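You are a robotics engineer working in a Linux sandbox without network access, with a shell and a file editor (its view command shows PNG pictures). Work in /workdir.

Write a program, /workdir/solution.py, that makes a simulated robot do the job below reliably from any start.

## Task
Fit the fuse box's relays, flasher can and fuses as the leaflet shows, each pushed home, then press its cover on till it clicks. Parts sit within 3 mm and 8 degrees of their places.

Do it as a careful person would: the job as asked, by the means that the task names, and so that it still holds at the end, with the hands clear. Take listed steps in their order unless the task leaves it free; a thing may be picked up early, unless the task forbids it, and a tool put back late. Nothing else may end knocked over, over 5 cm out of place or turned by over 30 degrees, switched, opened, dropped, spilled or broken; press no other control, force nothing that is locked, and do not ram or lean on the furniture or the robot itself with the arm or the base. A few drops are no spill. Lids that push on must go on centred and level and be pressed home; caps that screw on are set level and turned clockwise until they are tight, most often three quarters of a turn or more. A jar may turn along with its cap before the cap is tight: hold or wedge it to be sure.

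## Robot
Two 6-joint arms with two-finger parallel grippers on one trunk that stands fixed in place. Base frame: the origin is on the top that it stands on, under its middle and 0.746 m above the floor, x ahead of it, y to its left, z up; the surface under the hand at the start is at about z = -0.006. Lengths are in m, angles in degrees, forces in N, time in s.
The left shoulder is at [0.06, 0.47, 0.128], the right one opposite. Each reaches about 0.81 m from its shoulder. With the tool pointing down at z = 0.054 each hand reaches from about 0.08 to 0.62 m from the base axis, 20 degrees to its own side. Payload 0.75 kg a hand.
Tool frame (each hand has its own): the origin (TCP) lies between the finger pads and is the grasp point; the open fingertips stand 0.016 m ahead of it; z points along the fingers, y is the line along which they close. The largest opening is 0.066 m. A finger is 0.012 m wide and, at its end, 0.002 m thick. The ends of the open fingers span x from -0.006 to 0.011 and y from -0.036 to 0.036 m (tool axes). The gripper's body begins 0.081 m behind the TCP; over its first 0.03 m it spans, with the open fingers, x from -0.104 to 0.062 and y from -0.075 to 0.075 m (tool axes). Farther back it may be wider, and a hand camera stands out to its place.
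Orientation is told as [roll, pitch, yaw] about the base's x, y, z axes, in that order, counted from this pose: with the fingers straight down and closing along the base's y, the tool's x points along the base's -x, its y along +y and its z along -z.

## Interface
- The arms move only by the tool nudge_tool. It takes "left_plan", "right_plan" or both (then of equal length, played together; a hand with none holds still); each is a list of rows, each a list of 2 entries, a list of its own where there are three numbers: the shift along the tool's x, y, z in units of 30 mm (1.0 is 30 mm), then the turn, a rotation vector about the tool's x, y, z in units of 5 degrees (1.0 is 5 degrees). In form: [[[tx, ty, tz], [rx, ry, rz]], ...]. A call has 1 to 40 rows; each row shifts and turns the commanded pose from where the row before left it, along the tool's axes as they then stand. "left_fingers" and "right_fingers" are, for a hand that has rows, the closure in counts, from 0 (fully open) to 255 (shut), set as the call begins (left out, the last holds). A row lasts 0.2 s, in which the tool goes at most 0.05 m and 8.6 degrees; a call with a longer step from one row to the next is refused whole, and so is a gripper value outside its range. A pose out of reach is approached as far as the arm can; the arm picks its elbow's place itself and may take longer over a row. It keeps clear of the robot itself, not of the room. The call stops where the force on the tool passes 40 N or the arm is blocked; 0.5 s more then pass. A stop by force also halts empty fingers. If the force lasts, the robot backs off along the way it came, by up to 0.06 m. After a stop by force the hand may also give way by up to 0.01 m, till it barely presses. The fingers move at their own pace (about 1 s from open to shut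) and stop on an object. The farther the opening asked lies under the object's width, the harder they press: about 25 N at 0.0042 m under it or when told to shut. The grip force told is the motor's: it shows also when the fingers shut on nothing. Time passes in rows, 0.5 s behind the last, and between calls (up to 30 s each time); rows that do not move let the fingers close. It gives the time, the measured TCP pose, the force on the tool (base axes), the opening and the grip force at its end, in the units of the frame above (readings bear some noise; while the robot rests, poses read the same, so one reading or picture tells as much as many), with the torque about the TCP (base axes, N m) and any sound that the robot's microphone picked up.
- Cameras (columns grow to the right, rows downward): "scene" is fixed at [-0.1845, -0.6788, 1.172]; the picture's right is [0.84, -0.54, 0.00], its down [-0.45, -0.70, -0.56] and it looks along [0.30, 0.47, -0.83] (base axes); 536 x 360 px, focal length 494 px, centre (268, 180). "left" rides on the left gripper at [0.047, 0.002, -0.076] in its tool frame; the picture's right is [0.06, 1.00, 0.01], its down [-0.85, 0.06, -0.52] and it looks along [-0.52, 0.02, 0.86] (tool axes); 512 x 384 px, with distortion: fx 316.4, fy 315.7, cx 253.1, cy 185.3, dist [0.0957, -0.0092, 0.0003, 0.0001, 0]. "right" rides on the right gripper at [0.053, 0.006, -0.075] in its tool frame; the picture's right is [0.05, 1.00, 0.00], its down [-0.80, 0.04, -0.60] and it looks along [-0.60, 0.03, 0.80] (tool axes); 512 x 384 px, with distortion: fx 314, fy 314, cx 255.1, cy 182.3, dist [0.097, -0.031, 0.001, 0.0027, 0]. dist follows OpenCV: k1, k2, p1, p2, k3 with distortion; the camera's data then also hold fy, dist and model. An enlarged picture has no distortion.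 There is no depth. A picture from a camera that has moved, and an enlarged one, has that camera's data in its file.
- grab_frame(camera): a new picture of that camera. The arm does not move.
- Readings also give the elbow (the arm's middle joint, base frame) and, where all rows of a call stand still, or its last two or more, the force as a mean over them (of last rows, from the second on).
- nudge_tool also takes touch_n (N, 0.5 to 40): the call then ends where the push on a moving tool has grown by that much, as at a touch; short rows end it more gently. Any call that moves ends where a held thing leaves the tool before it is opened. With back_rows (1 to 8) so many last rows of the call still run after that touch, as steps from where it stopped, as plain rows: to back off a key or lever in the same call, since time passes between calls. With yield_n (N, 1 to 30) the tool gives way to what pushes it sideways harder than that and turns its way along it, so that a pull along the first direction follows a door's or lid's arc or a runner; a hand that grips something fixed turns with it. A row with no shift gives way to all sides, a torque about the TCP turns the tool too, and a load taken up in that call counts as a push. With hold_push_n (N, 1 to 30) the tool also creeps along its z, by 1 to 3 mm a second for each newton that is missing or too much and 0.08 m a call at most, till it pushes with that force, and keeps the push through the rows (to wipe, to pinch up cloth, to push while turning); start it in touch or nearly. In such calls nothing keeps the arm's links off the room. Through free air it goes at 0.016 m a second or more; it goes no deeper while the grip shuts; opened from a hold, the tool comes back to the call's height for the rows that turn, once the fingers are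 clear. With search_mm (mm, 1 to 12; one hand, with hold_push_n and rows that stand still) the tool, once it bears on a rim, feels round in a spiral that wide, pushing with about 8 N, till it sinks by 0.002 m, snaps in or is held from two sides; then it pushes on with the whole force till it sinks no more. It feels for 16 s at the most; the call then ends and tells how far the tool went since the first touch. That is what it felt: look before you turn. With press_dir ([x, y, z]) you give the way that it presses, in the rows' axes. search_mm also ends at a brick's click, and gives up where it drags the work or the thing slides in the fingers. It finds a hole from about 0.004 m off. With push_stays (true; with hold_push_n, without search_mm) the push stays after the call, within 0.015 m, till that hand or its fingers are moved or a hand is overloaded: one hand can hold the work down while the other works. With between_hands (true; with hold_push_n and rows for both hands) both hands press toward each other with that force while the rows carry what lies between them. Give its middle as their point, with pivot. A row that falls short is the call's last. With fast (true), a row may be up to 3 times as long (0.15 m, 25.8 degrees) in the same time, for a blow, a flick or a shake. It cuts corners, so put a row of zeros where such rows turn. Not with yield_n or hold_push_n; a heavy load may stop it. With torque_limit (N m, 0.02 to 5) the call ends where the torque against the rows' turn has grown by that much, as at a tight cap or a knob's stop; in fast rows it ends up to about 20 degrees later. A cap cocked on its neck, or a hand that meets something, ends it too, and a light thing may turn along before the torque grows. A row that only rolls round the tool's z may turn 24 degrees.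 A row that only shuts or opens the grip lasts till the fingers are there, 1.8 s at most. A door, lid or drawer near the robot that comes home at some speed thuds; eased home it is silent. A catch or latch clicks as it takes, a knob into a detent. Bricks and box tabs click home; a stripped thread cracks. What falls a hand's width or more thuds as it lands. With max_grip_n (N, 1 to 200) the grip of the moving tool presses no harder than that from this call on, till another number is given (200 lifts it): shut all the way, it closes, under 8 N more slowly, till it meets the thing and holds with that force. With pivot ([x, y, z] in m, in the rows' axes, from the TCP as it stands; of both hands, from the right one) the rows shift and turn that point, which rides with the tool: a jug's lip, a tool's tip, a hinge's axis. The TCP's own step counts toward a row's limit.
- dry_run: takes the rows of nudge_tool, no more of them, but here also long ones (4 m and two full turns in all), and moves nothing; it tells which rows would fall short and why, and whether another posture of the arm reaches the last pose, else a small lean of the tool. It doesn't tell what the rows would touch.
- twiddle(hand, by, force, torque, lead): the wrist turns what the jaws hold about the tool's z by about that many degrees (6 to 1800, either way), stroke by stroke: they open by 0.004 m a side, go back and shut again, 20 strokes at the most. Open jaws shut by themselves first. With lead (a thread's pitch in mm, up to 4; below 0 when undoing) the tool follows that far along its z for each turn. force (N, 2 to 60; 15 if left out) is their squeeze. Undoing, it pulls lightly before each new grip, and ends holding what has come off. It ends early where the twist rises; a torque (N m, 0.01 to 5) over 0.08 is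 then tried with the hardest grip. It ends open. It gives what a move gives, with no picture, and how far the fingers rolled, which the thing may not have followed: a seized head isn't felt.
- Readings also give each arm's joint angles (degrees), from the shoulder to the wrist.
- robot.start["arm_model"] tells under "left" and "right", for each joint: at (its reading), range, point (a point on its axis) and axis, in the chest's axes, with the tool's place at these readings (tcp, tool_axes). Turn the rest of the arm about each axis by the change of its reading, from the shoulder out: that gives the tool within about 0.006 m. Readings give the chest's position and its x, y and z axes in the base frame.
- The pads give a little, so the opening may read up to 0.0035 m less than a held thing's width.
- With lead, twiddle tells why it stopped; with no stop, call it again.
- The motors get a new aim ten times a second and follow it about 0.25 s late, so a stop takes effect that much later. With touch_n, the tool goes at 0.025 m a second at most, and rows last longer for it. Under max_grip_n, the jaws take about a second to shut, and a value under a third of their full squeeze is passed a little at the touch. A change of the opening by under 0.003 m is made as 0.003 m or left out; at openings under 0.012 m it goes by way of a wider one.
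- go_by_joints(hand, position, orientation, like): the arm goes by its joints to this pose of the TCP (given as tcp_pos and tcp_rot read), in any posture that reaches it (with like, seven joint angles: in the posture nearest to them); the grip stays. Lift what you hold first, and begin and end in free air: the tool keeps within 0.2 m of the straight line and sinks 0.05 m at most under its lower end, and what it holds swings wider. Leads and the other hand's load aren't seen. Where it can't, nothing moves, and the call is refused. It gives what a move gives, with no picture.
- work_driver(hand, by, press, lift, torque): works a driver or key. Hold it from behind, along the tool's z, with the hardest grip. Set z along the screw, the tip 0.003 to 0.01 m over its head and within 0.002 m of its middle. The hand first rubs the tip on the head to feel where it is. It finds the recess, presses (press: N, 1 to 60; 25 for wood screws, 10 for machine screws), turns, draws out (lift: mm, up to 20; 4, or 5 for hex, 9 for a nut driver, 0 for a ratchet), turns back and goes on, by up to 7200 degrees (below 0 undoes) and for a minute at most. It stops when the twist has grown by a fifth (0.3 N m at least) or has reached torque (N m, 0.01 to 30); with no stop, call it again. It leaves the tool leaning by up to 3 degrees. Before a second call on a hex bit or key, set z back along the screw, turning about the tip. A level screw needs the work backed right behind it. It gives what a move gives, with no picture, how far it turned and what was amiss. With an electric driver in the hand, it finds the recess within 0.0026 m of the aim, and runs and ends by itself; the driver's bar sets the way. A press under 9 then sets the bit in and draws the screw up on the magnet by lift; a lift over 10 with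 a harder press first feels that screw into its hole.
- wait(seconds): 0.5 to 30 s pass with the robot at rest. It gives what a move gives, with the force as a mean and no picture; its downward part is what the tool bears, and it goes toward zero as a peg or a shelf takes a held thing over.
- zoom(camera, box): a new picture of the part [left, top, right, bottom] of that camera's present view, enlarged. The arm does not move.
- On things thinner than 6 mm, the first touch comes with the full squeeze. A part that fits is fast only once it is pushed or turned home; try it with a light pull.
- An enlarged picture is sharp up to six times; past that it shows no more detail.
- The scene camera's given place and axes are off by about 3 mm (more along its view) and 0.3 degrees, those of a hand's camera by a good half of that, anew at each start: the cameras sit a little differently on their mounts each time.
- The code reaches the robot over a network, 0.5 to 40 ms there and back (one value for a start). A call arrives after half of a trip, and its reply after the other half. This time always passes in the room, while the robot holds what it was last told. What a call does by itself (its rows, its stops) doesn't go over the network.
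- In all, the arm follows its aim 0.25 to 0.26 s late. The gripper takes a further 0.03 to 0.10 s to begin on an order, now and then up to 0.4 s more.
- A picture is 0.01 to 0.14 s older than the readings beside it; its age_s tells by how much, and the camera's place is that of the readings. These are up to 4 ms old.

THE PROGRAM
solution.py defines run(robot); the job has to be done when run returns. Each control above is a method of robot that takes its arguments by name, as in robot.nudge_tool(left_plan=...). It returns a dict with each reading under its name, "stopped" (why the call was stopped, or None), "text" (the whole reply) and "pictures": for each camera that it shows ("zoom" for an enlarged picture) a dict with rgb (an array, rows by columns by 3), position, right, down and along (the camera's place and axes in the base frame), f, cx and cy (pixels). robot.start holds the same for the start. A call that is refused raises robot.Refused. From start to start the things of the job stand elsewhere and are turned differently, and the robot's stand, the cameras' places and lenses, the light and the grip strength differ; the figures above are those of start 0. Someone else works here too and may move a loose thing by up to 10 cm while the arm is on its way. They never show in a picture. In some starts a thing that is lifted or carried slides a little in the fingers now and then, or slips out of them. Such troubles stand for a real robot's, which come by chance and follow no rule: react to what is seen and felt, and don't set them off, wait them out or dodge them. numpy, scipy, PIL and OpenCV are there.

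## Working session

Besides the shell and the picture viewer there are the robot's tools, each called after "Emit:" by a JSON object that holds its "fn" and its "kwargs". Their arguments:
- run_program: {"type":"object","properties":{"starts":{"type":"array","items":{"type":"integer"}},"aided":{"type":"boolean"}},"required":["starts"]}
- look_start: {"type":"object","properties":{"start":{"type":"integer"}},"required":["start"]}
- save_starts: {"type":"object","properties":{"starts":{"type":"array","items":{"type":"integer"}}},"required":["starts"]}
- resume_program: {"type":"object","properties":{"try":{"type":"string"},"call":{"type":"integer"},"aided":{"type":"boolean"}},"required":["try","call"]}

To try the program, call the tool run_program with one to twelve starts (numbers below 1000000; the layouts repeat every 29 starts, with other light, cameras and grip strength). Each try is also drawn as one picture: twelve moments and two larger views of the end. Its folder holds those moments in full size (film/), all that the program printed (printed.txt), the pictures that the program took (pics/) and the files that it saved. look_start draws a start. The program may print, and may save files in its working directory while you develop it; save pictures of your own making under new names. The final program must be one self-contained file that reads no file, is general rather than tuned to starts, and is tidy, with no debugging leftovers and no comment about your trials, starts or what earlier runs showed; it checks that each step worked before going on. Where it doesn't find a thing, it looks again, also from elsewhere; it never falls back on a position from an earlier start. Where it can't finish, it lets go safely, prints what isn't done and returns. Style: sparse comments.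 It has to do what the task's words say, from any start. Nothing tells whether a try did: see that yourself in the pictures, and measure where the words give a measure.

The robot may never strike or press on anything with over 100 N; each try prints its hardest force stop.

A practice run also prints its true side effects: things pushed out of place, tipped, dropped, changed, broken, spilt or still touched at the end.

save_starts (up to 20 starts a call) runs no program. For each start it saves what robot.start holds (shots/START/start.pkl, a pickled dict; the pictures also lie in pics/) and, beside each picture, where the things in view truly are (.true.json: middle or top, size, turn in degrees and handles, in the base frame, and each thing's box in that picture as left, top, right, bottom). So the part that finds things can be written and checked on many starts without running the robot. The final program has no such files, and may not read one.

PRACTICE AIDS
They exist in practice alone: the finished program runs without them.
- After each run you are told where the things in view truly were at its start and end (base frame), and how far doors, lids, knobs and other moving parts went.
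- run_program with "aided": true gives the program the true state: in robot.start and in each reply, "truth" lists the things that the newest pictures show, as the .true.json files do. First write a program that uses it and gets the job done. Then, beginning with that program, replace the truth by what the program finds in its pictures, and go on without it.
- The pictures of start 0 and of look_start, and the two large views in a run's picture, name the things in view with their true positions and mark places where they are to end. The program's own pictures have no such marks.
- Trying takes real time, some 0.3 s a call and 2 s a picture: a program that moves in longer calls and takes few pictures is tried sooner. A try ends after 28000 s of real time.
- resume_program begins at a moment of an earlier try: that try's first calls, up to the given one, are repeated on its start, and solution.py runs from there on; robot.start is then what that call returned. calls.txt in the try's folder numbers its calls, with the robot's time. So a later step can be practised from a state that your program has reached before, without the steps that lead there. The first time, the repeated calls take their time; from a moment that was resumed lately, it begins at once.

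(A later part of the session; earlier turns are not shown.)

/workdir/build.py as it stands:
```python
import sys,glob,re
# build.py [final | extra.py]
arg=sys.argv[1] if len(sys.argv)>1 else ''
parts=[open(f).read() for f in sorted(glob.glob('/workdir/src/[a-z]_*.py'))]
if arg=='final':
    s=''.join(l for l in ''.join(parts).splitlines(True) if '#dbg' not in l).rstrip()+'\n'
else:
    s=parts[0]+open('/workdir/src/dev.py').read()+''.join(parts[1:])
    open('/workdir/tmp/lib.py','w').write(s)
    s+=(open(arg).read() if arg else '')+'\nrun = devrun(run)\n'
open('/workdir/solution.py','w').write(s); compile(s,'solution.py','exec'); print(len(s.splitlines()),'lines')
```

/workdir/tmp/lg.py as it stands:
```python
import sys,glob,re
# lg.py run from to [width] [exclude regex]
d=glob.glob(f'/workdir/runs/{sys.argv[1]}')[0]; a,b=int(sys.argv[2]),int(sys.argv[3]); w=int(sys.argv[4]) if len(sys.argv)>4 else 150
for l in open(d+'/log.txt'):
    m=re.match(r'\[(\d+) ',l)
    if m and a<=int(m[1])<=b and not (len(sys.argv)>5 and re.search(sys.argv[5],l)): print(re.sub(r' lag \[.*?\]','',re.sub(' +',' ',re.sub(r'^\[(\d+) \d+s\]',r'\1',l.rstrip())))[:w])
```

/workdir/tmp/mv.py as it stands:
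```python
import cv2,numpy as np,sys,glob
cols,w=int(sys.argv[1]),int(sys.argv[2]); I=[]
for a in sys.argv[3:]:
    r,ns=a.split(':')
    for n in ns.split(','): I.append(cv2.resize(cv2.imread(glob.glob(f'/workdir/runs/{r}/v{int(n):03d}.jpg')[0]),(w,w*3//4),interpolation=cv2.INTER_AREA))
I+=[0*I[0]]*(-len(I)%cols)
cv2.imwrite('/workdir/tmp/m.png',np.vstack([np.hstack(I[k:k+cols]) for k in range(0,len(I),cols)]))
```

```bash
cd /workdir && cat src/j_hands.py
```

```text
# ---------------------------------------------------------------- choosing grips

class Planner:
    """A part goes into its seat held by the head; one that lies otherwise has to be passed from hand to hand."""

    def __init__(self, room, arms, box, stock):
        self.room, self.arms, self.box, self.stock = room, arms, box, stock
        self.variety, self.foam = 0.0, []

    def whim(self):
        return self.room.dice.uniform(0, self.variety)

    def distance(self, points, part):
        """Distance of points from the box, the other loose parts and the foam that was seen last."""
        blocks = self.box.blocks() + [block for other in self.stock.parts if other is not part for block in other.blocks()]
        distances = [distance_from(*block, points) for block in blocks]
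        return np.min(distances + [foam.distance(points) for foam in self.foam], axis=0)

    def crowding(self, part, end, grip):
        """How close the open hand comes to other things in this grip: 0 is clear, 1.5 is touching."""
        fingers = np.concatenate([finger_corners(part.width(end) + 0.009, sign, 2) for sign in (-1, 1)], 1) * MM
        balls = np.r_[np.pad(np.linspace(*fingers, 6).reshape(-1, 3), ((0, 0), (0, 1))), HAND_BALLS[1:]]
        gap = (self.distance(apply(part.reach(grip), balls[:, :3]), part) - balls[:, 3]).min()
        return np.interp(gap / MM, (-60, -3, 0, 4), (30, 7, 1.5, 0))

    def lookout(self, arm, T):
        """A pose behind T, above the loose things, from which the camera sees what the fingers are to take."""
        return self.room.above(arm, T @ shift(Z * 0.05 / T[2, 2]), TIP[None], 0)

    def seating(self, arm, part, seat, held):
        """The easier way round to set a part that is held so into a seat: its effort and its yaw."""
        def effort(yaw):
            T = self.box.seat(seat) @ turn(Z * yaw) @ inv(held)
            in_box = inv(self.box.T) @ T
            poses = [T, shift(Z * 0.045) @ T, self.room.above(arm, T, part.bulk(held))]
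            return self.room.strain(arm, poses) + 0.15 * (in_box[1, 0] * in_box[1, 3] > 0.01)
        return min((effort(yaw), yaw) for yaw in (0, 180))

    def routes(self, part, seat):
        """The effort left from each (arm, end held), and the end to be taken next."""
        ends = ("head", "foot", "side")
        left = {(arm, end): (np.inf, None) for arm in self.arms for end in ends}
        for arm in self.arms:
            left[arm, "head"] = self.seating(arm, part, seat, inv(part.grasps("head")[0]))[0], None
        for _, (arm, end), then in itertools.product(range(3), list(left), ends):
            effort = left[arm.other, then][0] + (1.2 if "side" in (end, then) else 1.6)
            if then != end and effort < left[arm, end][0]:
                left[arm, end] = effort, then
        return left

    def next_end(self, routes, arm, end, approach):
        """Effort and end for the other hand, given the direction (in the part) from which this one holds."""
        if end != "side":
            return routes[arm, end]
        return min((routes[arm.other, then][0] + 1.2, then) for then, sign in (("head", 1), ("foot", -1))
                   if sign * approach[2] > -0.25)

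    def pick(self, part, seat):
        """The arm, the end and the grip for a part; one that is hard to get at is taken by its length, to be moved."""
        upper, routes, best = part.upper_end(), self.routes(part, seat), (np.inf,)
        ends, tilts = ((upper, "length"), (0, 12, 25, 38, 50)) if upper == "side" else ((upper,), (0, 12, 25))
        bases = [(end, base) for end in ends for base in part.grasps(end)]
        skews = [(0, 0), (5, 0), (-5, 0)] + [(lean, yaw) for lean in (0, 8, -8) for yaw in (15, -15) if upper == "side"]
        detour = (5.5 + min(routes[arm, "side"][0] for arm in self.arms)) if self.stock.tries(part) % 3 != 2 else 0
        tilts = [sign * tilt for tilt in tilts for sign in (1, -1)][1:]
        for (lean, yaw), (end, base), tilt, arm in itertools.product(skews, bases, tilts, self.arms):
            grip = base @ turn(Z * yaw, TIP) @ turn(Y * tilt, TIP) @ turn(X * lean, TIP)
            T = part.reach(grip)
            if end == "length":
                effort, then = detour, None
            elif end == "head" and routes[arm, end][1] is None or part.kind == "cover":
                effort, then = self.seating(arm, part, seat, inv(grip))[0], None
            else:
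                effort, then = self.next_end(routes, arm, end, grip[:3, 2])
            effort += abs(tilt) / 35 + abs(lean) / 5 + abs(yaw) / 12 + self.whim()
            effort += 0.2 * (grip[2, 0] * (1 if then == "head" else -1) < -0.5)
            if effort < best[0] and T[2, 2] < -0.5:
                lifted = self.room.above(arm, T, part.bulk(inv(grip)))
                effort += self.room.strain(arm, [self.lookout(arm, T), shift(Z * 0.025) @ T, T, lifted])
                effort += self.crowding(part, end, grip) if effort < best[0] else 0
                best = min(best, (effort, arm, end, grip), key=lambda option: option[0])
        if best[0] == np.inf:
            raise Trouble(f"no hand can take the {part.kind} where it lies")
        log("plan", best[1].side, best[2], best[0], self.crowding(part, *best[2:]), best[3][:3, 2], best[3][:3, 0], part.middle * 1000, {(a.side[0], e): (round(float(v[0]), 1), v[1]) for (a, e), v in routes.items() if e == "head"})  #dbg
        return best[1:]

    def meeting(self, giver, end):
        """Where to hold the part out, and the other hand's grip on it."""
        part, taker, best = giver.load, giver.other, (np.inf,)
        toward = -Y * np.sign(SHOULDER[giver.side][1])
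        spots = np.array(list(itertools.product((0.26, 0.32, 0.2), (0, 0.06, -0.06), [self.room.table])))
        prices = norm(spots - spots[0]) * 3 + 0.3 * (self.distance(spots + Z * 0.025, part) < 0.01)
        for grip in part.grasps(end):
            a, b = part.held[2, :3], grip[:3, 2]
            line = unit(a - b)
            down = unit(np.cross(line, np.cross(a + b + 0.01 * grip[:3, 0], line)))
            base = np.c_[-Z, toward, np.cross(-Z, toward)] @ np.c_[down, line, np.cross(down, line)].T
            rolls = range(0, 360, 30) if norm(a + b) < 0.5 else (0, 25, -25)
            for z, (spot, price), roll in itertools.product((0.115, 0.16, 0.2, 0.24), zip(spots, prices), rolls):
                H = pose(rot(Y * roll) @ base, spot + Z * z)
                effort = 8 * z + price + norm(a + b) * abs(wrap(roll)) / 100 + self.whim() / 2
                for arm, T in ((giver, H @ inv(part.held)), (taker, H @ grip)):
                    if effort < best[0]:
                        poses = T, T @ shift(-Z * 0.06)
                        q = np.array([arm.joints(P) for P in poses])
                        effort += self.room.strain(arm, poses) + 0.25 * (1 - T[2, 0]) + abs(q[0, 5] - arm.q[5]) / 1000
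                        effort += 2 * (self.room.headroom(arm, q).min() < 0.01) + max(np.abs(q[:, 5]).max() - 145, 0) / 20
                best = min(best, (effort, H, grip), key=lambda option: option[0])
        if best[0] == np.inf:
            raise Trouble("the hands can't meet")
        _, H, grip = best; log("meet", end, best[0], H[:3, 3], giver.joints(H @ inv(part.held)), taker.joints(H @ grip), self.room.clearance(taker, taker.joints(H @ grip), giver.joints(H @ inv(part.held))))  #dbg
        return best[1:]

    def resting_place(self, arm):
        """A pose for the held part on a bare spot of the table, or else where it came from."""
        part = arm.load
        axes = DOWN @ part.held[:3, :3]
        up = max((sign * axes @ axis for axis in (Z, part.across) for sign in (1, -1)), key=lambda v: v[2])
        spots = np.insert(CELLS[self.stock.bare], 2, self.room.table, axis=1)
        handy = 0.25, self.room.middle + 0.4 * SHOULDER[arm.side][1], 0
        prices = norm(spots - handy) - 10 * self.distance(spots, part).clip(0, 0.05)
        spots = [*spots[np.argsort(prices)[:6]], np.r_[part.middle[:2], part.foot]]
        options = [(k, part.resting(rot(Z * yaw) @ swing(up, Z) @ axes, spot))
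                   for k, spot in enumerate(spots) for yaw in range(0, 360, 45)]

        def effort(option):
            T = option[1] @ inv(part.held)
            return option[0] + self.room.strain(arm, [T, self.room.above(arm, T)]) + abs(arm.joints(T)[5] - arm.q[5]) / 300
        best = (0, part.T) if part.kind == "cover" else min(options, key=effort)
        if effort(best) == np.inf:
            raise Trouble(f"there is no place to lay the {part.kind} down")
        return best[1]


# ---------------------------------------------------------------- handling

class Hands:
    """Picks parts up, passes them on and lays them down."""

    def __init__(self, room, arms, stock, planner):
        self.room, self.arms, self.stock, self.planner = room, arms, stock, planner

    @property
    def holder(self):
        return next((arm for arm in self.arms if arm.load), None)

    def move_in(self, arm, T, tolerance):
        """Glides to a pose, and once more if it came to rest too far off; gives the miss along the tool's axes."""
        for _ in range(3):
            arm.glide(T, 0.05)
            rep(arm, T, "  in")  #dbg
            miss = deviation(inv(T) @ arm.tool, np.eye(4), TIP)[:3]
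            if np.all(np.abs(miss) < np.array(tolerance) * MM) or arm.force[2] > TOUCH:
                break
        return miss

    def hover(self, arm, T, gap=None):
        """Brings a hand to a pose above the table, with the other one out of its way."""
        self.room.park(arm.other)
        if T is None:
            raise Trouble(f"the place is out of the {arm.side} hand's reach")
        self.room.travel(arm, arm.joints(T), gap)

    def rise(self, arm, gap=None):
        T = self.room.above(arm, arm.tool, least=0.01)
        if T is None:
            arm.steer([arm.q - [0, 12, 0, 0, 0, 0]], gap)
        else:
            arm.glide(T, 0.13, gap)

    def grip(self, arm, part, T, end):
        """Shuts the fingers on a part that is at T; they centre it and turn it square."""
        if norm(arm.force) > 2 * TOUCH:
            arm.relax()
        arm.fingers(0)
        log("  grip", end, arm.gap, part.width(end))  #dbg
        if not -0.0045 - 0.012 * (end == "length") < arm.gap - part.width(end) < 0.003:
            raise Trouble(f"the {arm.side} hand missed the {part.kind}")
        held = inv(arm.tool) @ T
        closing = held[:3, :3] @ part.closing(end)
        held = turn(rotvec(swing(closing * np.sign(closing[1]), Y)), TIP) @ held
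        part.held, part.end = shift(-Y * apply(held, part.shape.centre)[1]) @ held, end
        part.imprint, part.doubtful = None, part.kind == "fuse"
        arm.load, arm.other.load = part, None
        self.stock.remove(part)

    def feel(self, arm):
        part = arm.load
        if arm.gap < part.width(part.end) * 0.4:
            arm.load = None
            self.stock.remove(part, apply(arm.tool, TIP))
            raise Trouble(f"the {part.kind} slipped out of the {arm.side} hand")

    def check_hold(self, arm, view=None):
        """Measures how the part sits in the fingers: closely, or in a given picture for whether it has slid."""
        self.feel(arm)
        part, doubt = arm.load, 0.3 if view else 1
        view = (view or arm.look(part.corners(arm.tool @ part.held), 0.008)).within(arm.tool)
        if part.imprint is not None:
            # Edge on, a fuse's outline says little; its print shows the least slide.
            match = cv2.matchTemplate(part.head_in(view, (2, 10)), part.imprint, cv2.TM_CCOEFF_NORMED)
            moved = norm(np.unravel_index(match.argmax(), match.shape) - (np.array(match.shape) - 1) / 2)
            part.doubtful = bool(moved > 5 or match.max() < 0.3)
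            log("  print", moved / 8, float(match.max()), truth_tilt(apply(arm.tool, TIP)))  #dbg
            return
        prior = belief(np.array([2, 0.6, 1.5]) * MM * doubt, np.array([2, 4, 1.5]) * doubt)
        guesses = [turn(Y * angle * doubt, TIP) @ part.held for angle in (0, -3, 3)]
        fit = max((refine(view, part.shape, guess, prior, 0.002, part.held) for guess in guesses),
                  key=lambda fit: fit.score - 0.005 * apart(fit.T, part.held)[1])
        slid = track(view, part.shape, part.held, belief([0.006, 0.0007, 0.006], [3, 15, 2]), 0.008,
                     [Y * angle for angle in range(-24, 25, 3 if part.kind == "cover" else 6)])
        show(view, [(part.shape, fit.T), (part.shape, slid.T)][:1 + (slid.score > fit.score + 0.05)], f"own {fit.score:.2f} {slid.score:.2f} {dv(fit.T, part.held).round(1)} {dv(slid.T, part.held).round(1)}")  #dbg
        fit = slid if slid.score > fit.score + 0.05 else fit
        if fit.score < 0.3:
            raise Trouble(f"the {part.kind} can't be made out in the {arm.side} hand")
        part.held = fit.T

    def locate(self, arm, part, reach, prior, turns):
        view = arm.look(part.corners(part.T), 0.006 + reach)
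        fit = track(view, part.shape, part.T, prior, reach, [Z * angle for angle in turns])
        fit = part.find_blades(view, fit)
        show(view, [(part.shape, fit.T)], f"pre {fit.score:.2f} {fit.share([BLADES]):.2f} {dv(fit.T, part.T, part.shape.centre).round(1)} {(apply(fit.T, part.shape.hull)[:, 2].min() - self.room.table) * 1000:.1f}")  #dbg
        if not part.convincing(fit, 0.1):
            self.stock.remove(part, part.middle)
            raise Trouble(f"the {part.kind} isn't where it lay")
        part.T = fit.T
        return view

    def pick(self, part, seat):
        TAG[0] = "pick"  #dbg
        for _ in range(3):
            arm, end, grip = self.planner.pick(part, seat)
            width, thin = part.width(end), part.kind == "fuse" and end in ("side", "length")
            expected = self.planner.crowding(part, end, grip)
            self.hover(arm, self.planner.lookout(arm, part.reach(grip)), width + 0.024)
            part.settle(self.locate(arm, part, 0.02, belief(0.008, [2, 2, 6]), range(-8, 9, 4)), self.room.table)
            if end in ("side", "length"):
                foam = Foam(arm.look(), self.room.table + FOAM * part.unit, self.stock.parts)
                self.planner.foam = self.planner.foam[-1:] + [foam]
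            log("  crowding", expected, self.planner.crowding(part, end, grip))  #dbg
            if self.planner.crowding(part, end, grip) < expected + 0.8:
                break
        self.stock.tried.append(part.middle)
        if self.stock.tries(part) % 2 == 0:
            self.stock.remove(part, part.middle)  # should this try fail too, the part is looked at afresh
        arm.glide(shift(Z * 0.025) @ part.reach(grip), gap=width + 0.012)
        view = self.locate(arm, part, 0.005, belief([0.005, 0.005, 0.002], [1.5, 1.5, 4]), (0,))
        part.settle(view, max(part.foot, self.room.table - 0.0028))
        for spare in (0.009, 0.003):
            arm.glide(shift(Z * (0.011 if thin else 0.02)) @ part.reach(grip), 0.05, width + spare)
            if self.move_in(arm, part.reach(grip), (2, 3, 1.8 if thin else 2.5))[2] > -0.0045:
                break
        else:
            raise Trouble(f"the fingers don't get round the {part.kind}")
        self.grip(arm, part, part.T, end)
        arm.glide(shift(Z * 0.025) @ arm.tool)
        self.rise(arm)
        self.feel(arm)

    def meet(self, giver, end):
        """Holds the part out, and sets the other hand in front of one of its ends; gives that hand's grip."""
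        part, taker = giver.load, giver.other
        H, grip = self.planner.meeting(giver, end)
        self.room.travel(giver, giver.joints(H @ inv(part.held)))
        self.room.travel(taker, taker.joints(H @ grip @ shift(-Z * 0.06)), part.width(end) + 0.018)
        return grip

    def measure(self, arm, thorough):
        """Finds how a part is turned in a hand with the other hand's camera; if thorough, also where it sits."""
        self.feel(arm)
        part, k = arm.load, 3 if thorough else 1
        view = arm.other.look(part.corners(arm.tool @ part.held), 0.008).within(arm.tool)
        prior = belief(np.array([2, 2 / k, 2]) * MM, [2, 4 * k, 15 if part.kind == "can" else 2])
        turns = np.outer(range(-2 * k, 2 * k + 1), 4 * Y)
        fit = part.find_blades(view, track(view, part.shape, part.held, prior, 0.004 + 0.002 * k, turns))
        show(view, [(part.shape, fit.T)], f"giver {fit.score:.2f} {fit.share([BLADES]):.2f} {dv(fit.T, part.held, part.shape.centre).round(1)}")  #dbg
        if fit.score > 0.45:
            moved = deviation(fit.T, part.held, part.shape.centre)[:3]
            part.held = shift(-Y * moved) @ fit.T if thorough else turn(rotvec(fit.T @ inv(part.held)), TIP) @ part.held
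            part.doubtful |= norm(moved[::2]) > 0.005
        if part.kind == "fuse" and part.end == "head":
            view = arm.look(part.corners(arm.tool @ part.held), 0.008).within(arm.tool)
            fit = track(view, part.shape, part.held, belief([0.002, 0.0006, 0.001], [1.5, 0.7, 1.5]), 0.003)
            show(view, [(part.shape, fit.T)], f"mine {fit.score:.2f} {dv(fit.T, part.held).round(1)}")  #dbg
            part.held = fit.T if fit.score > 0.4 else part.held
            part.imprint = part.head_in(view)

    def hand_over(self, giver, end):
        TAG[0] = "hand"  #dbg
        part, taker, side_on = giver.load, giver.other, giver.load.end == "side"
        grip = self.meet(giver, end)
        self.check_hold(giver)
        H, pointing = giver.tool @ part.held, (part.held @ grip)[2, :3]
        # Hands that point too much the same way would touch, so the taker leans off.
        grip = grip @ turn(np.cross(pointing, Z) * np.interp(pointing[2], (0.17, 0.5), (0, 21)), TIP)
        taker.glide(H @ grip @ shift(-Z * 0.03))
        view = taker.look(part.corners(H))
        fit = track(view, part.shape, H, belief(0.001, 1), 0.006)
        show(view, [(part.shape, fit.T)], f"taker {fit.score:.2f} {dv(fit.T, H, part.shape.centre).round(1)}")  #dbg
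        H = fit.T if fit.score > 0.45 else H
        self.feel(giver)
        self.move_in(taker, H @ grip, (2, 2, 1.5))
        opening = giver.gap + 0.014
        self.grip(taker, part, H, end)
        giver.fingers(opening)
        giver.glide(giver.tool @ shift(-Z * 0.06))
        part.doubtful &= not side_on
        self.measure(taker, False)

    def bring(self, seat):
        """Fetches the part for a seat, and passes it on until a hand holds it ready; gives that arm."""
        for _ in range(3):
            if not self.holder:
                self.pick(self.stock.part_for(seat), seat)
            part = self.holder.load
            if part.end != "length" and mismatch(self.stock.plan[seat], part, self.stock.tint) < 1:
                break
            self.lay_down(self.holder)
        else:
            raise Trouble(f"the {part.kind} can't be got at")
        for _ in range(4):
            effort, end = self.planner.next_end(self.planner.routes(part, seat), self.holder, part.end, part.held[2, :3])
            if end is None or effort == np.inf or part.kind == "cover":
                break
            self.hand_over(self.holder, end)
        if part.end == "head" and part.kind != "cover" and (part.doubtful or part.kind == "fuse" and part.imprint is None):
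            self.meet(self.holder, "side")
            self.measure(self.holder, True)
        part.doubtful = False
        return self.holder

    def let_go(self, arm, place):
        part, arm.load = arm.load, None
        part.T = place
        self.stock.add(part)
        arm.relax(arm.gap + 0.008)
        arm.glide(shift(Z * 0.02) @ arm.tool, 0.05)
        self.rise(arm, WIDE)

    def lay_down(self, arm):
        TAG[0] = "lay"  #dbg
        place = self.planner.resting_place(arm)
        T = place @ inv(arm.load.held)
        self.hover(arm, self.room.above(arm, T))
        arm.glide(shift(Z * 0.015) @ T)
        self.move_in(arm, T, (5, 5, 2))
        self.let_go(arm, place)

    def back_off(self):
        """After a mishap: notes what is still held, and takes both hands into free air."""
        TAG[0] = "recover"  #dbg
        if self.holder:
            with contextlib.suppress(Trouble):
                self.holder.relax(0)
                self.feel(self.holder)
        for arm in sorted(self.arms, key=lambda arm: bool(arm.load)):
            if not arm.load:
                arm.relax(arm.gap + 0.008)
            if not arm.load and apart(arm.tool, arm.other.tool)[0] < 0.05:
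                arm.glide(arm.tool @ shift(-Z * 0.055))
            elif self.room.headroom(arm, arm.q) < 0.02:
                if within_range(arm.joints(shift(Z * 0.04) @ arm.tool)):
                    arm.glide(shift(Z * 0.04) @ arm.tool, 0.05)
                self.rise(arm)
```

```bash
cd /workdir && grep STOPPED runs/032_start302/log.txt; python tmp/lg.py 032_start302 672 680 240 'xxxx' | head; python tmp/mv.py 3 420 032_start302:190,191,192,193,194,195; cat src/d_arm.py
```

```text
[660 955s] STOPPED left stopped in row 1 (left hand): the force on the tool passed its limit at 45 N (the readings are from after the stop); the commanded pose is now the measured one [-0.6 -2.1  0. ] [-72.74 -14.17 151.45   6.84  40.47 122.81] [-73.41 -13.56 151.34   6.81  39.13 121.71]
672 in left err [ 0.51 0.24 1.09 -0.07 0.03 0.16] F [-1. 1.3 11.9] gap 0.0351
673 grip side 0.025 0.0262
675 meet head 1.7733 [0.2 0. 0.11] [ -66.65 6.4 113.71 -44.58 24.35 -121.06] [ 65.99 3.63 116.57 43.38 24.78 28.19] 0.0125
679 v196 679 own 0.79 0.79 [ 0.1 -0.1 -0.5 -0.5 -2.5 -0.2] [ 0.1 -0.1 -0.5 -0.6 -2.5 -0.2]
# ---------------------------------------------------------------- arms

SHOULDER = {"left": np.array([0.06, 0.47, 0.128]), "right": np.array([0.06, -0.47, 0.128])}
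UPPER_ARM, FOREARM, HAND = np.array([0.05955, 0, 0.3]), 0.3, 0.1997
FLANGE, DOWN = rot(Y * 90), np.diag([-1.0, 1, -1])
JOINT_LOW, JOINT_HIGH = np.array([(-165, -95, 26, -165, 14, -171), (165, 66, 165, 165, 122, 171)])
SLACK = np.array([0.15, 0.76, 0.38, 0.12, 0.15, 0.12])  # degrees by which each joint trails its aim
JITTER = np.array([0.05, 0.1, 0.2, 0.2, 0.2, 0.25])  # degrees by which it misses by chance
GIVE = np.array([0.3, 0.145, 0.15, 0.6, 0.6, 2.0])  # degrees per N m
TIP = np.array([2.7, 0, 16.2]) * MM
WIDE = 0.066
TOUCH = 7.0  # N of upward force that mean a touch, not friction
HAND_BALLS = np.array([(0, 0, -35, 30), (0, -35, -55, 26), (0, 35, -55, 26), (0, -58, -93, 22), (0, 58, -93, 22),
                       (0, -28, -95, 28), (0, 28, -95, 28), (0, 0, -130, 42), (0, 0, -190, 38), (46, 0, -88, 21),
                       (-84, 0, -114, 29), (-50, 0, -128, 26)]) * MM
BALL_RADII = np.r_[HAND_BALLS[:, 3], [0.036] * 5, [0.04] * 5, 0.092, 0.075]


class Trouble(Exception):
    """A step didn't work."""


def chain(side, q):
    """Elbow, wrist and tool axes at these joint angles."""
    upper = about(Z, q[..., 0]) @ about(Y, q[..., 1])
    fore = upper @ about(Y, q[..., 2] - 90)
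    elbow = SHOULDER[side] + upper @ UPPER_ARM
    axes = fore @ about(X, q[..., 3]) @ about(Y, q[..., 4]) @ about(X, q[..., 5]) @ FLANGE
    return elbow, elbow + fore[..., 0] * FOREARM, axes


def forward(side, q):
    _, wrist, axes = chain(side, q)
    return pose(axes, wrist + axes[:, 2] * HAND)


def backward(side, T):
    """Joint angles for a tool pose; out of reach, the elbow comes out straight."""
    wrist = T[:3, 3] - T[:3, 2] * HAND - SHOULDER[side]
    span, upper, kink = norm(wrist), norm(UPPER_ARM), heading(UPPER_ARM[::-2])
    lift, bend = np.degrees(np.arccos(np.clip([(upper ** 2 + span ** 2 - FOREARM ** 2) / (2 * upper * span),
                                               (span ** 2 - upper ** 2 - FOREARM ** 2) / (2 * upper * FOREARM)], -1, 1)))
    q = [heading(wrist), heading([wrist[2], norm(wrist[:2])]) - lift - kink, bend + kink]
    rest = (rot(Z * q[0]) @ rot(Y * (q[1] + q[2] - 90))).T @ T[:3, :3] @ FLANGE.T
    return np.r_[q, heading([-rest[2, 0], rest[1, 0]]), heading([rest[0, 0], norm(rest[1:, 0])]),
                 heading([rest[0, 2], rest[0, 1]])]


def levers(side, q, point):
    """How a point of the tool shifts (m) and turns (radians) per radian of each joint."""
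    here = forward(side, q)
    return np.array([deviation(forward(side, q + d), here, point) for d in np.eye(6) * 0.01]).T / np.radians(0.01)


def sag(side, q):
    """Degrees by which the arm's weight turns each joint."""
    elbow, wrist, axes = chain(side, q + np.r_[np.zeros((1, 6)), np.eye(6) * 0.1])
    energy = 9.81 * (0.9 * elbow + 1.16 * wrist + 0.75 * axes @ [-0.008, 0, 0.09])[:, 2]
    return GIVE * (energy[0] - energy[1:]) / np.radians(0.1)


def within_range(q):
    return bool(np.all((q > JOINT_LOW) & (q < JOINT_HIGH)))


def camera_pose(picture):
    axes = Rotation.from_matrix(np.c_[picture["right"], picture["down"], picture["along"]])
    return pose(axes.as_matrix(), picture["position"])


class Arm:
    """q and aim are the joint angles as read and as commanded; q + offsets are the true ones."""

    def __init__(self, robot, side):
        self.robot, self.side = robot, side
        self.offsets = np.zeros(6)
        self.read(robot.start)
        self.aim, self.bias = self.q - sag(side, self.q), np.zeros(6)
        self.lens = robot.start["pictures"][side]
        self.mount = self.bracket = inv(self.tool) @ camera_pose(self.lens)
        self.other = self.load = None
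        self.astray = self.snapped = False

    def read(self, reply):
        axes = Rotation.from_euler("xyz", reply[self.side + "_tcp_rot"], degrees=True).as_matrix() @ DOWN
        self.q = backward(self.side, pose(axes, reply[self.side + "_tcp_pos"]))
        self.gap = reply[self.side + "_finger_gap"]
        self.force = np.array(reply[self.side + "_force"])
        self.angles = reply[self.side + "_joint angles"]

    def call(self, control, **arguments):
        try:
            reply = getattr(self.robot, control)(**arguments)
        except self.robot.Refused as refusal:
            raise Trouble(f"the robot refused: {refusal}") from refusal
        self.snapped |= any(sound in str(reply.get("heard")) for sound in ("snap", "click"))
        return reply

    @property
    def tool(self):
        return forward(self.side, self.q + self.offsets)

    @property
    def bulk(self):
        """Points, in the tool frame, that span the fingertips and their load."""
        return self.load.bulk(self.load.held) if self.load else TIP[None]

    def joints(self, T):
        return backward(self.side, T) - self.offsets

    def balls(self, q):
        """Centres of spheres that cover the hand and the arm."""
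        elbow, wrist, axes = chain(self.side, q + self.offsets)
        hand = wrist[..., None, :] + (HAND_BALLS[:, :3] + Z * HAND) @ np.swapaxes(axes, -1, -2)
        shoulder = SHOULDER[self.side] + 0 * elbow
        links = [a + t * (b - a) for a, b in ((wrist, elbow), (elbow, shoulder)) for t in np.linspace(0.17, 0.95, 5)]
        return np.concatenate([hand, np.stack(links + [shoulder - Z * 0.02, shoulder - Z * 0.09], -2)], -2)

    def carried(self, q):
        _, wrist, axes = chain(self.side, q + self.offsets)
        return wrist[..., None, :] + (self.bulk + Z * HAND) @ np.swapaxes(axes, -1, -2)

    def beeline(self, goal, arch):
        """Postures on the way to a goal that keep the tool over the straight line to it."""
        start, end = self.tool[:3, 3], forward(self.side, goal + self.offsets)[:3, 3]
        for t in np.linspace(0, 1, 3 + int(np.abs(goal - self.q).max() / 25))[1:-1]:
            q, place = self.q + t * (goal - self.q), start + t * (end - start) + Z * arch * np.sin(np.pi * t) ** 0.5
            for _ in range(5):
                miss = place - forward(self.side, q + self.offsets)[:3, 3]
                change = np.linalg.pinv(levers(self.side, q + self.offsets, (0, 0, 0))[:3]) @ miss
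                q = np.clip(q + np.degrees(change), JOINT_LOW, JOINT_HIGH)
            yield q

    def play(self, aims, gap=None):
        """Commands these joint angles one after the other; gives the last reply."""
        rows, ends, stride = [], [], 0.03 if self.load else 0.047
        for last, aim in zip([self.aim, *aims], aims):
            for n in itertools.count(1):
                poses = [forward(self.side, q) for q in np.linspace(last, aim, n + 1)]
                steps = [inv(A) @ B for A, B in zip(poses, poses[1:])]
                if all(norm(step[:3, 3]) < stride and norm(rotvec(step)) < 8.2 for step in steps):
                    break
            rows += [[(step[:3, 3] / 0.03).tolist(), (rotvec(step) / 5).tolist()] for step in steps]
            ends += list(np.linspace(last, aim, n + 1)[1:])
        options = {} if gap is None else {self.side + "_fingers": int(np.clip(round(255 * (1 - gap / WIDE)), 0, 255))}
        for first in range(0, len(rows), 40):
            before = self.q  #dbg
            reply = self.call("nudge_tool", **{self.side + "_plan": rows[first:first + 40]}, **options)
            self.aim = ends[first:first + 40][-1]
            self.read(reply)
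            self.other.read(reply)
            MOVES.append(dict(side=self.side, before=before, aims=aims, q=self.q, reply={k: v for k, v in reply.items() if k not in ("truth", "text")}, options=options, last=first + 40 >= len(rows), tag=TAG[0], n=CALLS[0]))  #dbg
            if reply["stopped"] or "out of reach" in reply["text"]:
                log("STOPPED", self.side, reply["stopped"] or [l for l in reply["text"].splitlines() if "out of reach" in l][0][-90:], self.force, self.q, self.aim)  #dbg
                self.aim = self.q if reply["stopped"] else self.q - sag(self.side, self.q)
                self.bias, self.astray = np.zeros(6), True
                raise Trouble((reply["stopped"] or f"the {self.side} arm fell short").split(";")[0])
        return reply

    def regain(self):
        """A stop leaves the commanded pose in doubt; commanding a pose outright settles it."""
        if self.astray:
            aim = np.clip(self.q - sag(self.side, self.q), JOINT_LOW, JOINT_HIGH)
            T = forward(self.side, aim)
            angles = Rotation.from_matrix(T[:3, :3] @ DOWN).as_euler("xyz", degrees=True)
            with contextlib.suppress(Trouble):
                reply = self.call("go_by_joints", hand=self.side, position=T[:3, 3].tolist(),
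                                  orientation=angles.tolist(), like=list(self.angles))
                self.read(reply)
                self.aim, self.bias, self.astray = self.q if reply["stopped"] else aim, np.zeros(6), bool(reply["stopped"])

    def fingers(self, gap):
        self.play([self.aim] * 2, gap)

    def steer(self, path, gap=None, free=True):
        """Takes the joints along a path, aiming each ahead by its sag and slack; in free air, learns from the miss."""
        steps = np.sign(np.diff([self.q, *path], axis=0).round(2))
        ways = itertools.accumulate(steps, lambda last, way: np.where(way, way, last))
        self.play([q - sag(self.side, q) + self.bias + way * SLACK for q, way in zip(path, ways)], gap)
        if free and self.force[2] < TOUCH:
            miss = path[-1] - self.q
            self.bias += 0.75 * np.clip(miss, -1.5, 1.5) - 0.45 * np.clip(miss, -JITTER, JITTER)

    def glide(self, T, speed=0.08, gap=None, free=True):
        start = self.tool
        distance, angle = apart(start, T)
        n = int(max(1, np.ceil(distance / (0.2 * speed)), np.ceil(angle / 6)))
        shares = np.r_[np.arange(1, n), n - 0.3, n] / n
        self.steer([self.joints(blend(start, T, t)) for t in shares], gap, free)

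    def lower(self, T, point, depth, tolerance):
        """Aims with the wrist, then lowers the shoulder alone, so that a point of the tool passes its place in T."""
        shoulder, wrist = np.eye(6)[1], np.arange(6) >= 3
        for attempt in range(4):
            J = levers(self.side, self.q + self.offsets, point)[[0, 1, 2, 5]]
            change = np.linalg.pinv(J * (shoulder + wrist)) @ deviation(T, self.tool, point)[[0, 1, 2, 5]]
            aimed = self.q + np.degrees(change) * wrist
            log("  trim", J @ (change * wrist) * [1000, 1000, 1000, 57.3], "height", -deviation(T, self.tool, point)[2] * 1000)  #dbg
            if attempt == 3 or norm(J @ (change * wrist) * [1, 1, 0, 0.05]) < tolerance:
                break
            self.steer([aimed] * 2)
        drop = shoulder * np.degrees(change[1] - depth / J[2, 1])
        self.steer([aimed + drop * t for t in (0.05, 0.3, 0.55, 0.8, 1)], free=False)
        for _ in range(5):
            log("  lowered", dv(self.tool, T, point), self.force)  #dbg
            if deviation(T, self.tool, point)[2] > 0.7 * depth or self.force[2] > TOUCH:
                break
            self.play([self.aim - shoulder * GIVE * 4.5 * J[2, 1]] * 2)
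        return deviation(T, self.tool, point)[2]

    def relax(self, gap=None):
        """Takes the strain off the joints where they stand."""
        self.steer([self.q] * 2, gap, free=False)

    def press(self, T, force, point):
        """Aims so that a point of the tool bears straight down with this force once the tool is at T."""
        q = self.joints(T)
        torque = levers(self.side, q + self.offsets, point)[2] * -force
        aim = q - sag(self.side, q) + self.bias + GIVE * torque + np.clip(torque, -1, 1) * SLACK
        return self.play(list(np.linspace(self.aim, aim, 4)[1:]))

    def look(self, points=None, pad=0.006):
        """An undistorted picture, enlarged to these points."""
        size = np.array(self.lens["rgb"].shape[1::-1])
        low, high = np.zeros(2), size
        if points is not None:
            local = apply(inv(self.tool @ self.mount), np.atleast_2d(points))
            pixels = self.lens["f"] / np.maximum(local[:, 2:], 0.03)
            uv = local[:, :2] * pixels + [self.lens["cx"], self.lens["cy"]]
            low, high = np.clip((uv - pad * pixels).min(0), 0, size), np.clip((uv + pad * pixels).max(0), 0, size)
            half = size * np.clip(((high - low) / size).max(), 1 / 6, 1) / 2
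            middle = np.clip((low + high) / 2, half, size - half)
            low, high = middle - half, middle + half
        picture = self.call("zoom", camera=self.side, box=np.r_[low, high].round().astype(int).tolist())["pictures"]["zoom"]
        self.q = backward(self.side, camera_pose(picture) @ inv(self.bracket))
        view = View(picture, self.tool @ self.mount)
        for arm in (self, self.other):
            for sign in (-1, 1):
                view.hide(apply(arm.tool, finger_corners(arm.gap, sign).reshape(-1, 3) * MM), 0.8 * MM)
        keep_view(self, view, picture)  #dbg
        return view
```

View /workdir/tmp/m.png

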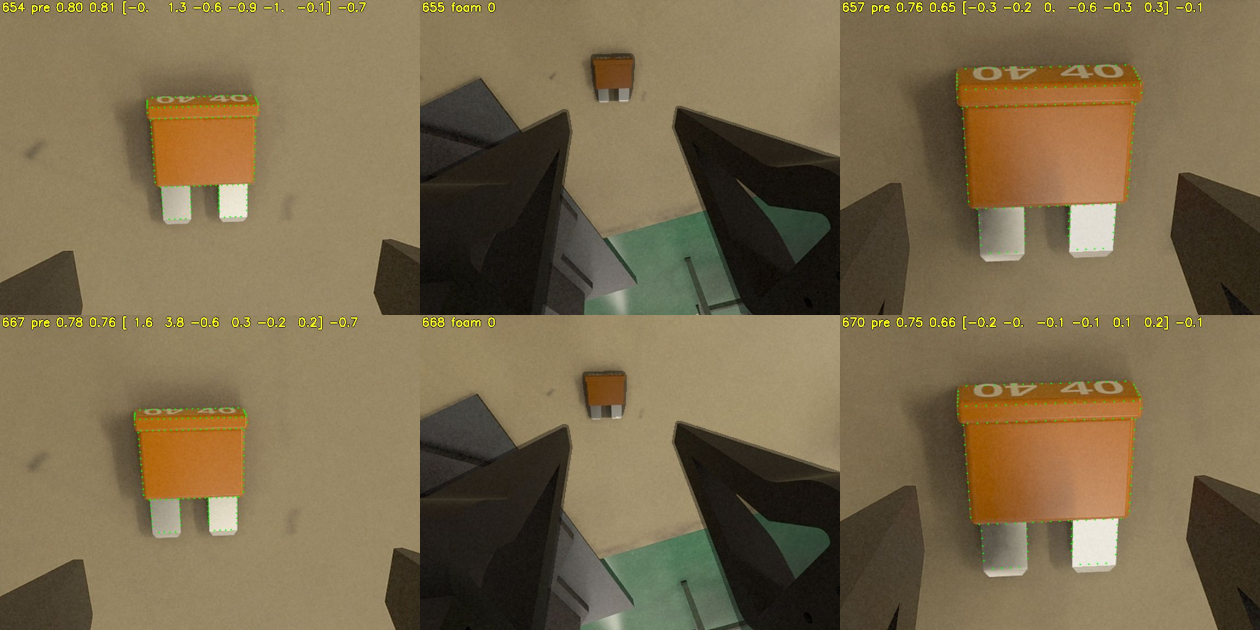

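```bash
cd /workdir && python tmp/lg.py 032_start317 316 372 200 'xxxx' | head -70
```

```text
316 grip side 0.025 0.0266
318 meet head 1.7678 [0.2 0. 0.11] [ -66.34 6.86 114.12 -47.46 25.88 -118.48] [ 65.09 4.57 116.76 48.2 25.82 22.86] 0.0125
321 v116 321 own 0.70 0.70 [0.4 0.1 0.1 0.1 1.5 0.1] [0.4 0.1 0.1 0.1 1.5 0.1]
323 v117 323 taker 0.84 [-0.1 -0. 0.7 0.1 0.5 0.2]
324 in right err [-0.27 -0.01 -1.18 -0.02 0.04 -0.25] F [-1.8 -3.8 0.7] gap 0.0242
325 grip head 0.0073 0.0065
328 v118 328 giver 0.79 0.78 [-0.6 -1.5 0.8 -1.1 -0.4 0.2]
329 v119 329 mine 0.62 [ 0.1 -0.4 -0.1 0.2 0.6 3.3]
332 v120 332 box 0.80 n228 [-1.9 1.8 0.1 0.1 -0.2 -0.3]
332 print 3.2596 0.6756 <red fuse tilt 6>
332 SETBACK the fuse slid in the fingers
336 === SEAT 5 fuse checkpoint 336
336 meet side 1.7211 [0.26 0. 0.11] [ 56.65 9.81 109.43 49.82 33.1 12.94] [ -57.97 11.7 107.29 -49.66 33. -111.87] 0.0105
339 v121 339 giver 0.67 0.66 [ 0.5 -1.6 4.6 0.2 0.4 -2.5]
340 v122 340 mine 0.68 [ 0.8 0.4 -1. 0.4 0.7 0.1]
340 SETBACK the right hand can't reach the seat
342 === SEAT 5 fuse checkpoint 342
342 SETBACK the right hand can't reach the seat
344 === SEAT 5 fuse checkpoint 344
344 SETBACK the right hand can't reach the seat
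350 in right err [-0.75 0.49 3.13 0.02 0.11 0.42] F [-3.4 -4. 25.4] gap 0.0073
350 tint 0
353 === SEAT 6 fuse checkpoint 353
353 plan right side 2.9401 0.0 [ 0.98 0. -0.21] [0.21 0. 0.98] [103.3 17.83 -4.24] {('l', 'head'): (0.0, None), ('r', 'head'): (0.3, None)}
355 v123 355 pre 0.76 0.82 [-1.2 2. -4.2 3.2 0.7 0.8] -4.1
356 v124 356 foam 0
356 crowding 0.0 0.0
358 v125 358 pre 0.76 0.57 [-0.4 1.2 -2.8 -1.6 -0.7 -0. ] -2.9
360 in right err [0.04 2.6 7.32 0.54 0.34 0.48] F [ 1. -0.3 14.7] gap 0.0356
362 in right err [-1.25 0.77 7.66 0.71 0.2 0.96] F [-0.1 -4.9 12.8] gap 0.0296
362 SETBACK the fingers don't get round the fuse
366 === SEAT 6 fuse checkpoint 366
366 plan left side 1.668 0.0 [ 1. -0. 0.] [0. 0. 1.] [475.82 160.21 -4.19] {('l', 'head'): (0.0, None), ('r', 'head'): (0.3, None)}
369 v126 369 pre 0.70 0.70 [-0.7 0.3 -4.5 0.2 -0.4 -0.8] -4.4
370 v127 370 foam 1042
370 crowding 0.0 0.0
372 v128 372 pre 0.69 0.84 [ 0.6 -1.9 -3.1 1.2 0.7 0.2] -3.0
```

```bash
cd /workdir && cat src/k_job.py
```

```text
# ---------------------------------------------------------------- fitting

NUDGES = np.array([(0, 0), (0, 0), (0, 1.8), (0, -1.8), (1.5, 0), (-1.5, 0),
                   (0, 0), (0, 3.2), (0, -3.2), (2.8, 0), (-2.8, 0)]) * MM


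class Fitter:
    """Sets a held part into its seat, or the cover onto the box, and pushes it home."""

    def __init__(self, room, box, stock, hands):
        self.room, self.box, self.stock, self.hands = room, box, stock, hands

    def sight(self, arm, part, reach):
        """Finds the box anew in a picture, past the part that is being fitted."""
        view, glass = arm.look(), part.kind == "cover"
        T = arm.tool @ part.held if arm.load else part.T
        past = view.without(apply(T, part.shape.corners[0] if glass else part.shape.hull), 0.002)
        self.box.lost = self.box.follow(past, reach, 0.36 if glass else 0.48) is False
        if self.box.lost:
            raise Trouble("the box isn't where it stood")
        return view

    def verify(self, arm, reach):
        self.hands.check_hold(arm, self.sight(arm, arm.load, reach))
        if arm.load.doubtful:
            raise Trouble(f"the {arm.load.kind} slid in the fingers")

    def push(self, arm, home, point):
        """Presses harder and harder until something snaps; gives the height over home under a moderate push."""
        start, force = arm.tool, 8
        heights = [deviation(start, home, point)[2]]
        with contextlib.suppress(Trouble):
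            while not arm.snapped and heights[-1] > -0.0035 and len(heights) <= 10:
                force = min(force + np.clip(35 - norm(arm.force), -3, 5), 39)
                arm.press(shift(Z * (heights[-1] - heights[0] - 0.001)) @ start, force, point)
                heights.append(deviation(arm.tool, home, point)[2])
                log("  push", force, dv(arm.tool, home, point), arm.force, arm.gap, arm.snapped)  #dbg
                if heights[-2] - heights[-1] < 0.4 * MM and norm(arm.force) > 33:
                    break
        arm.press(arm.tool, 1, point)
        return heights[:3][-1]

    def withdraw(self, arm):
        """Lifts the held part out of the box; if the box comes along, sets it down again and gives False."""
        down, score = arm.tool, self.box.score
        arm.glide(shift(Z * 0.018) @ down, 0.05)
        with contextlib.suppress(Trouble):
            self.sight(arm, arm.load, 0.01)
            if self.box.score > 0.85 * score:
                return True
        log("NOTE box came along")  #dbg
        arm.glide(down, 0.03, free=False)
        return False

    def insert(self, arm, seat):
        """Ends with the part in its seat and still held; whether it is home, the snap tells."""
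        TAG[0] = "insert"  #dbg
        part, cover = arm.load, seat == COVER
        effort, yaw = self.hands.planner.seating(arm, part, seat, part.held)
        if effort == np.inf or part.end != "head":
            raise Trouble(f"the {arm.side} hand can't reach the seat")

        def over(height, nudge=(0, 0)):
            return self.box.seat(seat) @ shift(np.r_[nudge, height]) @ turn(Z * yaw) @ inv(part.held)

        entry = (LEDGE if cover else BLADE) * part.unit
        self.hands.hover(arm, self.room.above(arm, over(0.01)))
        if part.kind != "fuse":
            self.hands.check_hold(arm)
        self.verify(arm, 0.025)
        arm.glide(over(0.045))
        for nudge in np.r_[NUDGES[:7], NUDGES] * 0.6 if cover else NUDGES:
            for _ in range(3):
                arm.glide(over(entry + 0.005, nudge), 0.05)
                rep(arm, over(entry + 0.005, nudge), f"  low {nudge * 1000}")  #dbg
                self.verify(arm, 0.008)
                foot = apply(part.held, -Z * (0 if cover else entry))
                miss = deviation(arm.tool, over(entry + 0.005, nudge), foot)
                if norm(miss[:2]) < 0.003 and abs(miss[2]) < 0.004 and norm(miss[3:5]) < np.radians(1 if cover else 3):
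                    break
            if arm.lower(over(entry, nudge), foot, 0.0045, (0.8 if cover else 1.2) * MM) < (2.4 if cover else 1.6) * MM:
                arm.glide(shift(Z * (deviation(over(entry), arm.tool, foot)[2] + 0.011)) @ arm.tool)
                continue
            sunk = self.push(arm, over(0), part.held[:3, 3]) < (0.003 if cover else 0.0065)
            miss = deviation(arm.tool, over(0), part.held[:3, 3])
            log("NOTE no snap", sunk, miss[:3] * 1000) if not arm.snapped else 0  #dbg
            if arm.snapped or sunk and norm(miss[:2]) < 0.008 or not self.withdraw(arm):
                return
        part.doubtful = self.box.lost = True
        raise Trouble(f"the {part.kind} doesn't go into its place")

    def press_head(self, arm, part, seat, grip):
        """Pushes on a part's head with the shut fingers; gives how far it still stands proud."""
        TAG[0] = "head"  #dbg
        self.hands.hover(arm, self.room.above(arm, self.box.seat(seat) @ grip), WIDE)
        self.sight(arm, part, 0.025)
        T = self.box.seat(seat) @ pose(grip, Z * HEIGHT[part.kind] * part.unit) @ shift(-TIP)
        arm.glide(shift(Z * 0.025) @ T, gap=0)
        self.hands.move_in(arm, shift(Z * 0.009) @ T, (2, 1.5, 3))
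        arm.lower(shift(Z * 0.004) @ T, TIP, 0.004, 0.8 * MM)
        self.push(arm, T, TIP)
        proud = max(deviation(arm.tool, T, TIP)[2], 0)
        arm.glide(shift(Z * 0.02) @ arm.tool)
        self.hands.rise(arm, WIDE)
        return proud

    def press_home(self, arm, part, seat):
        """Presses a part that stands in its seat; if it doesn't snap, a pull tells whether it is fast."""
        def effort(grip):
            T = self.box.seat(seat) @ grip
            return self.room.strain(arm, [T, self.room.above(arm, T)]) + norm(arm.joints(T) - arm.q) / 200

        grip = min(part.grasps("head"), key=effort)
        for _ in range(2):
            proud = self.press_head(arm, part, seat, grip)
            if arm.snapped:
                return
        self.stock.tried.append(part.middle)
        self.sight(arm, part, 0.008)
        T = shift(Z * proud) @ self.box.seat(seat)
        self.stock.remove(part, part.middle)
        arm.glide(shift(Z * 0.025) @ T @ grip, gap=part.width("head") + 0.009)
        self.hands.move_in(arm, T @ grip, (3, 2, 2))
        self.hands.grip(arm, part, T, "head")
        part.doubtful = True
        if not self.withdraw(arm):
            arm.snapped = proud < 0.002
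            self.hands.let_go(arm, T)
        if not arm.snapped:
            raise Trouble(f"the {part.kind} doesn't snap home")

    def fit(self, arm, part, seat):
        arm.snapped = False
        try:
            if arm.load:
                self.insert(arm, seat)
                self.hands.let_go(arm, shift(Z * 0.002) @ self.box.seat(seat))
            if not arm.snapped:
                self.press_home(arm, part, seat)
        finally:
            if arm.snapped:
                self.box.fitted[seat], arm.load = part.kind, None
                self.stock.remove(part)


# ---------------------------------------------------------------- the job

class Job:
    def __init__(self, robot):
        self.arms = [Arm(robot, side) for side in SHOULDER]
        self.arms[0].other, self.arms[1].other = self.arms[::-1]
        self.room, self.box = Room(), Box()
        self.stock = Stock(self.room, self.arms, self.box)
        self.planner = Planner(self.room, self.arms, self.box, self.stock)
        self.hands = Hands(self.room, self.arms, self.stock, self.planner)
        self.fitter = Fitter(self.room, self.box, self.stock, self.hands)
        self.setbacks = dict.fromkeys(range(COVER + 1), 0)

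    def attempt(self, step, *arguments):
        """Does a step and tells whether it worked; if not, takes the hands into free air."""
        try:
            step(*arguments)
            return True
        except (Trouble, ValueError, cv2.error) as trouble:
            print(f"Setback: {trouble}.")
            log("SETBACK", trouble)  #dbg
        for _ in range(3):
            with contextlib.suppress(Trouble):
                self.hands.back_off()
                break
        return False

    def study(self):
        self.stock.plan = self.stock.plan or read_leaflet(self.room, self.arms) + [("cover", None)]
        self.stock.search(self.box.T[:2, 3], ((1, 0), (1, 1)))

    def fill(self, seat):
        checkpoint(self, seat)  #dbg
        if self.box.lost:
            arm, _, fit = find_box(self.room, self.arms, self.box)
            self.box.false_alarms += np.all(np.less(apart(fit.T, self.box.T), (0.006, 3)))
            self.box.place(fit)
            self.room.park(arm)
        part = None if self.hands.holder else self.stock.part_for(seat)
        if part and self.box.holds(part, seat) and self.stock.tries(part) < 3:
            arm = min(self.arms, key=lambda arm: self.planner.seating(arm, part, seat, inv(part.grasps("head")[0])))
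        else:
            arm = self.hands.bring(seat)
        self.fitter.fit(arm, arm.load or part, seat)

    def fill_all(self, seats):
        """Fills these seats; one that gives trouble again and again waits until the others are done."""
        while sum(self.setbacks.values()) < 45:
            waiting = [seat for seat in seats if seat not in self.box.fitted and self.setbacks[seat] < 12]
            if not waiting:
                return
            seat = min(waiting, key=lambda seat: self.setbacks[seat] // 4)
            self.planner.variety = 0.4 * min(self.setbacks[seat], 5)
            if not self.attempt(self.fill, seat):
                self.setbacks[seat] += 4 if self.stock.hopeless else 1
                if self.hands.holder and self.setbacks[seat] % 4 == 0:
                    self.empty_hands()

    def empty_hands(self):
        for _ in range(3):
            if self.hands.holder:
                self.attempt(self.hands.lay_down, self.hands.holder)

    def work(self):
        for step in (lambda: calibrate(self.room, self.arms, self.box), self.study):
            if not any(self.attempt(step) for _ in range(3)):
                return
        relays_then_can = sorted(range(5), key=lambda seat: self.stock.plan[seat][0] == "can")
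        for seats in (relays_then_can, (5, 6, 7), (8, 9, 10), (11, 12, 13)):
            self.fill_all(seats)
        if len(self.box.fitted) == len(SEATS):
            self.fill_all([COVER])

    def finish(self):
        self.empty_hands()
        for arm in self.arms * 2:
            self.attempt(self.room.park, arm)
        empty = [str(seat + 1) for seat in range(len(SEATS)) if seat not in self.box.fitted]
        if empty:
            print(f"Not done: seats {', '.join(empty)} are empty (1 to 5 take relays and can), and the cover is off.")
        elif COVER not in self.box.fitted:
            print("Not done: all parts are fitted, but the cover hasn't clicked on.")
        else:
            print("Done: all parts are pushed home and the cover has clicked on.")


def run(robot):
    job = Job(robot)
    job.work()
    job.finish()
```

```bash
cd /workdir && python build.py && df -h /workdir | tail -1 && du -sh runs
```

```text
2228 lines
/dev/vda        252G   13G   69G  16% /
12G	runs
```

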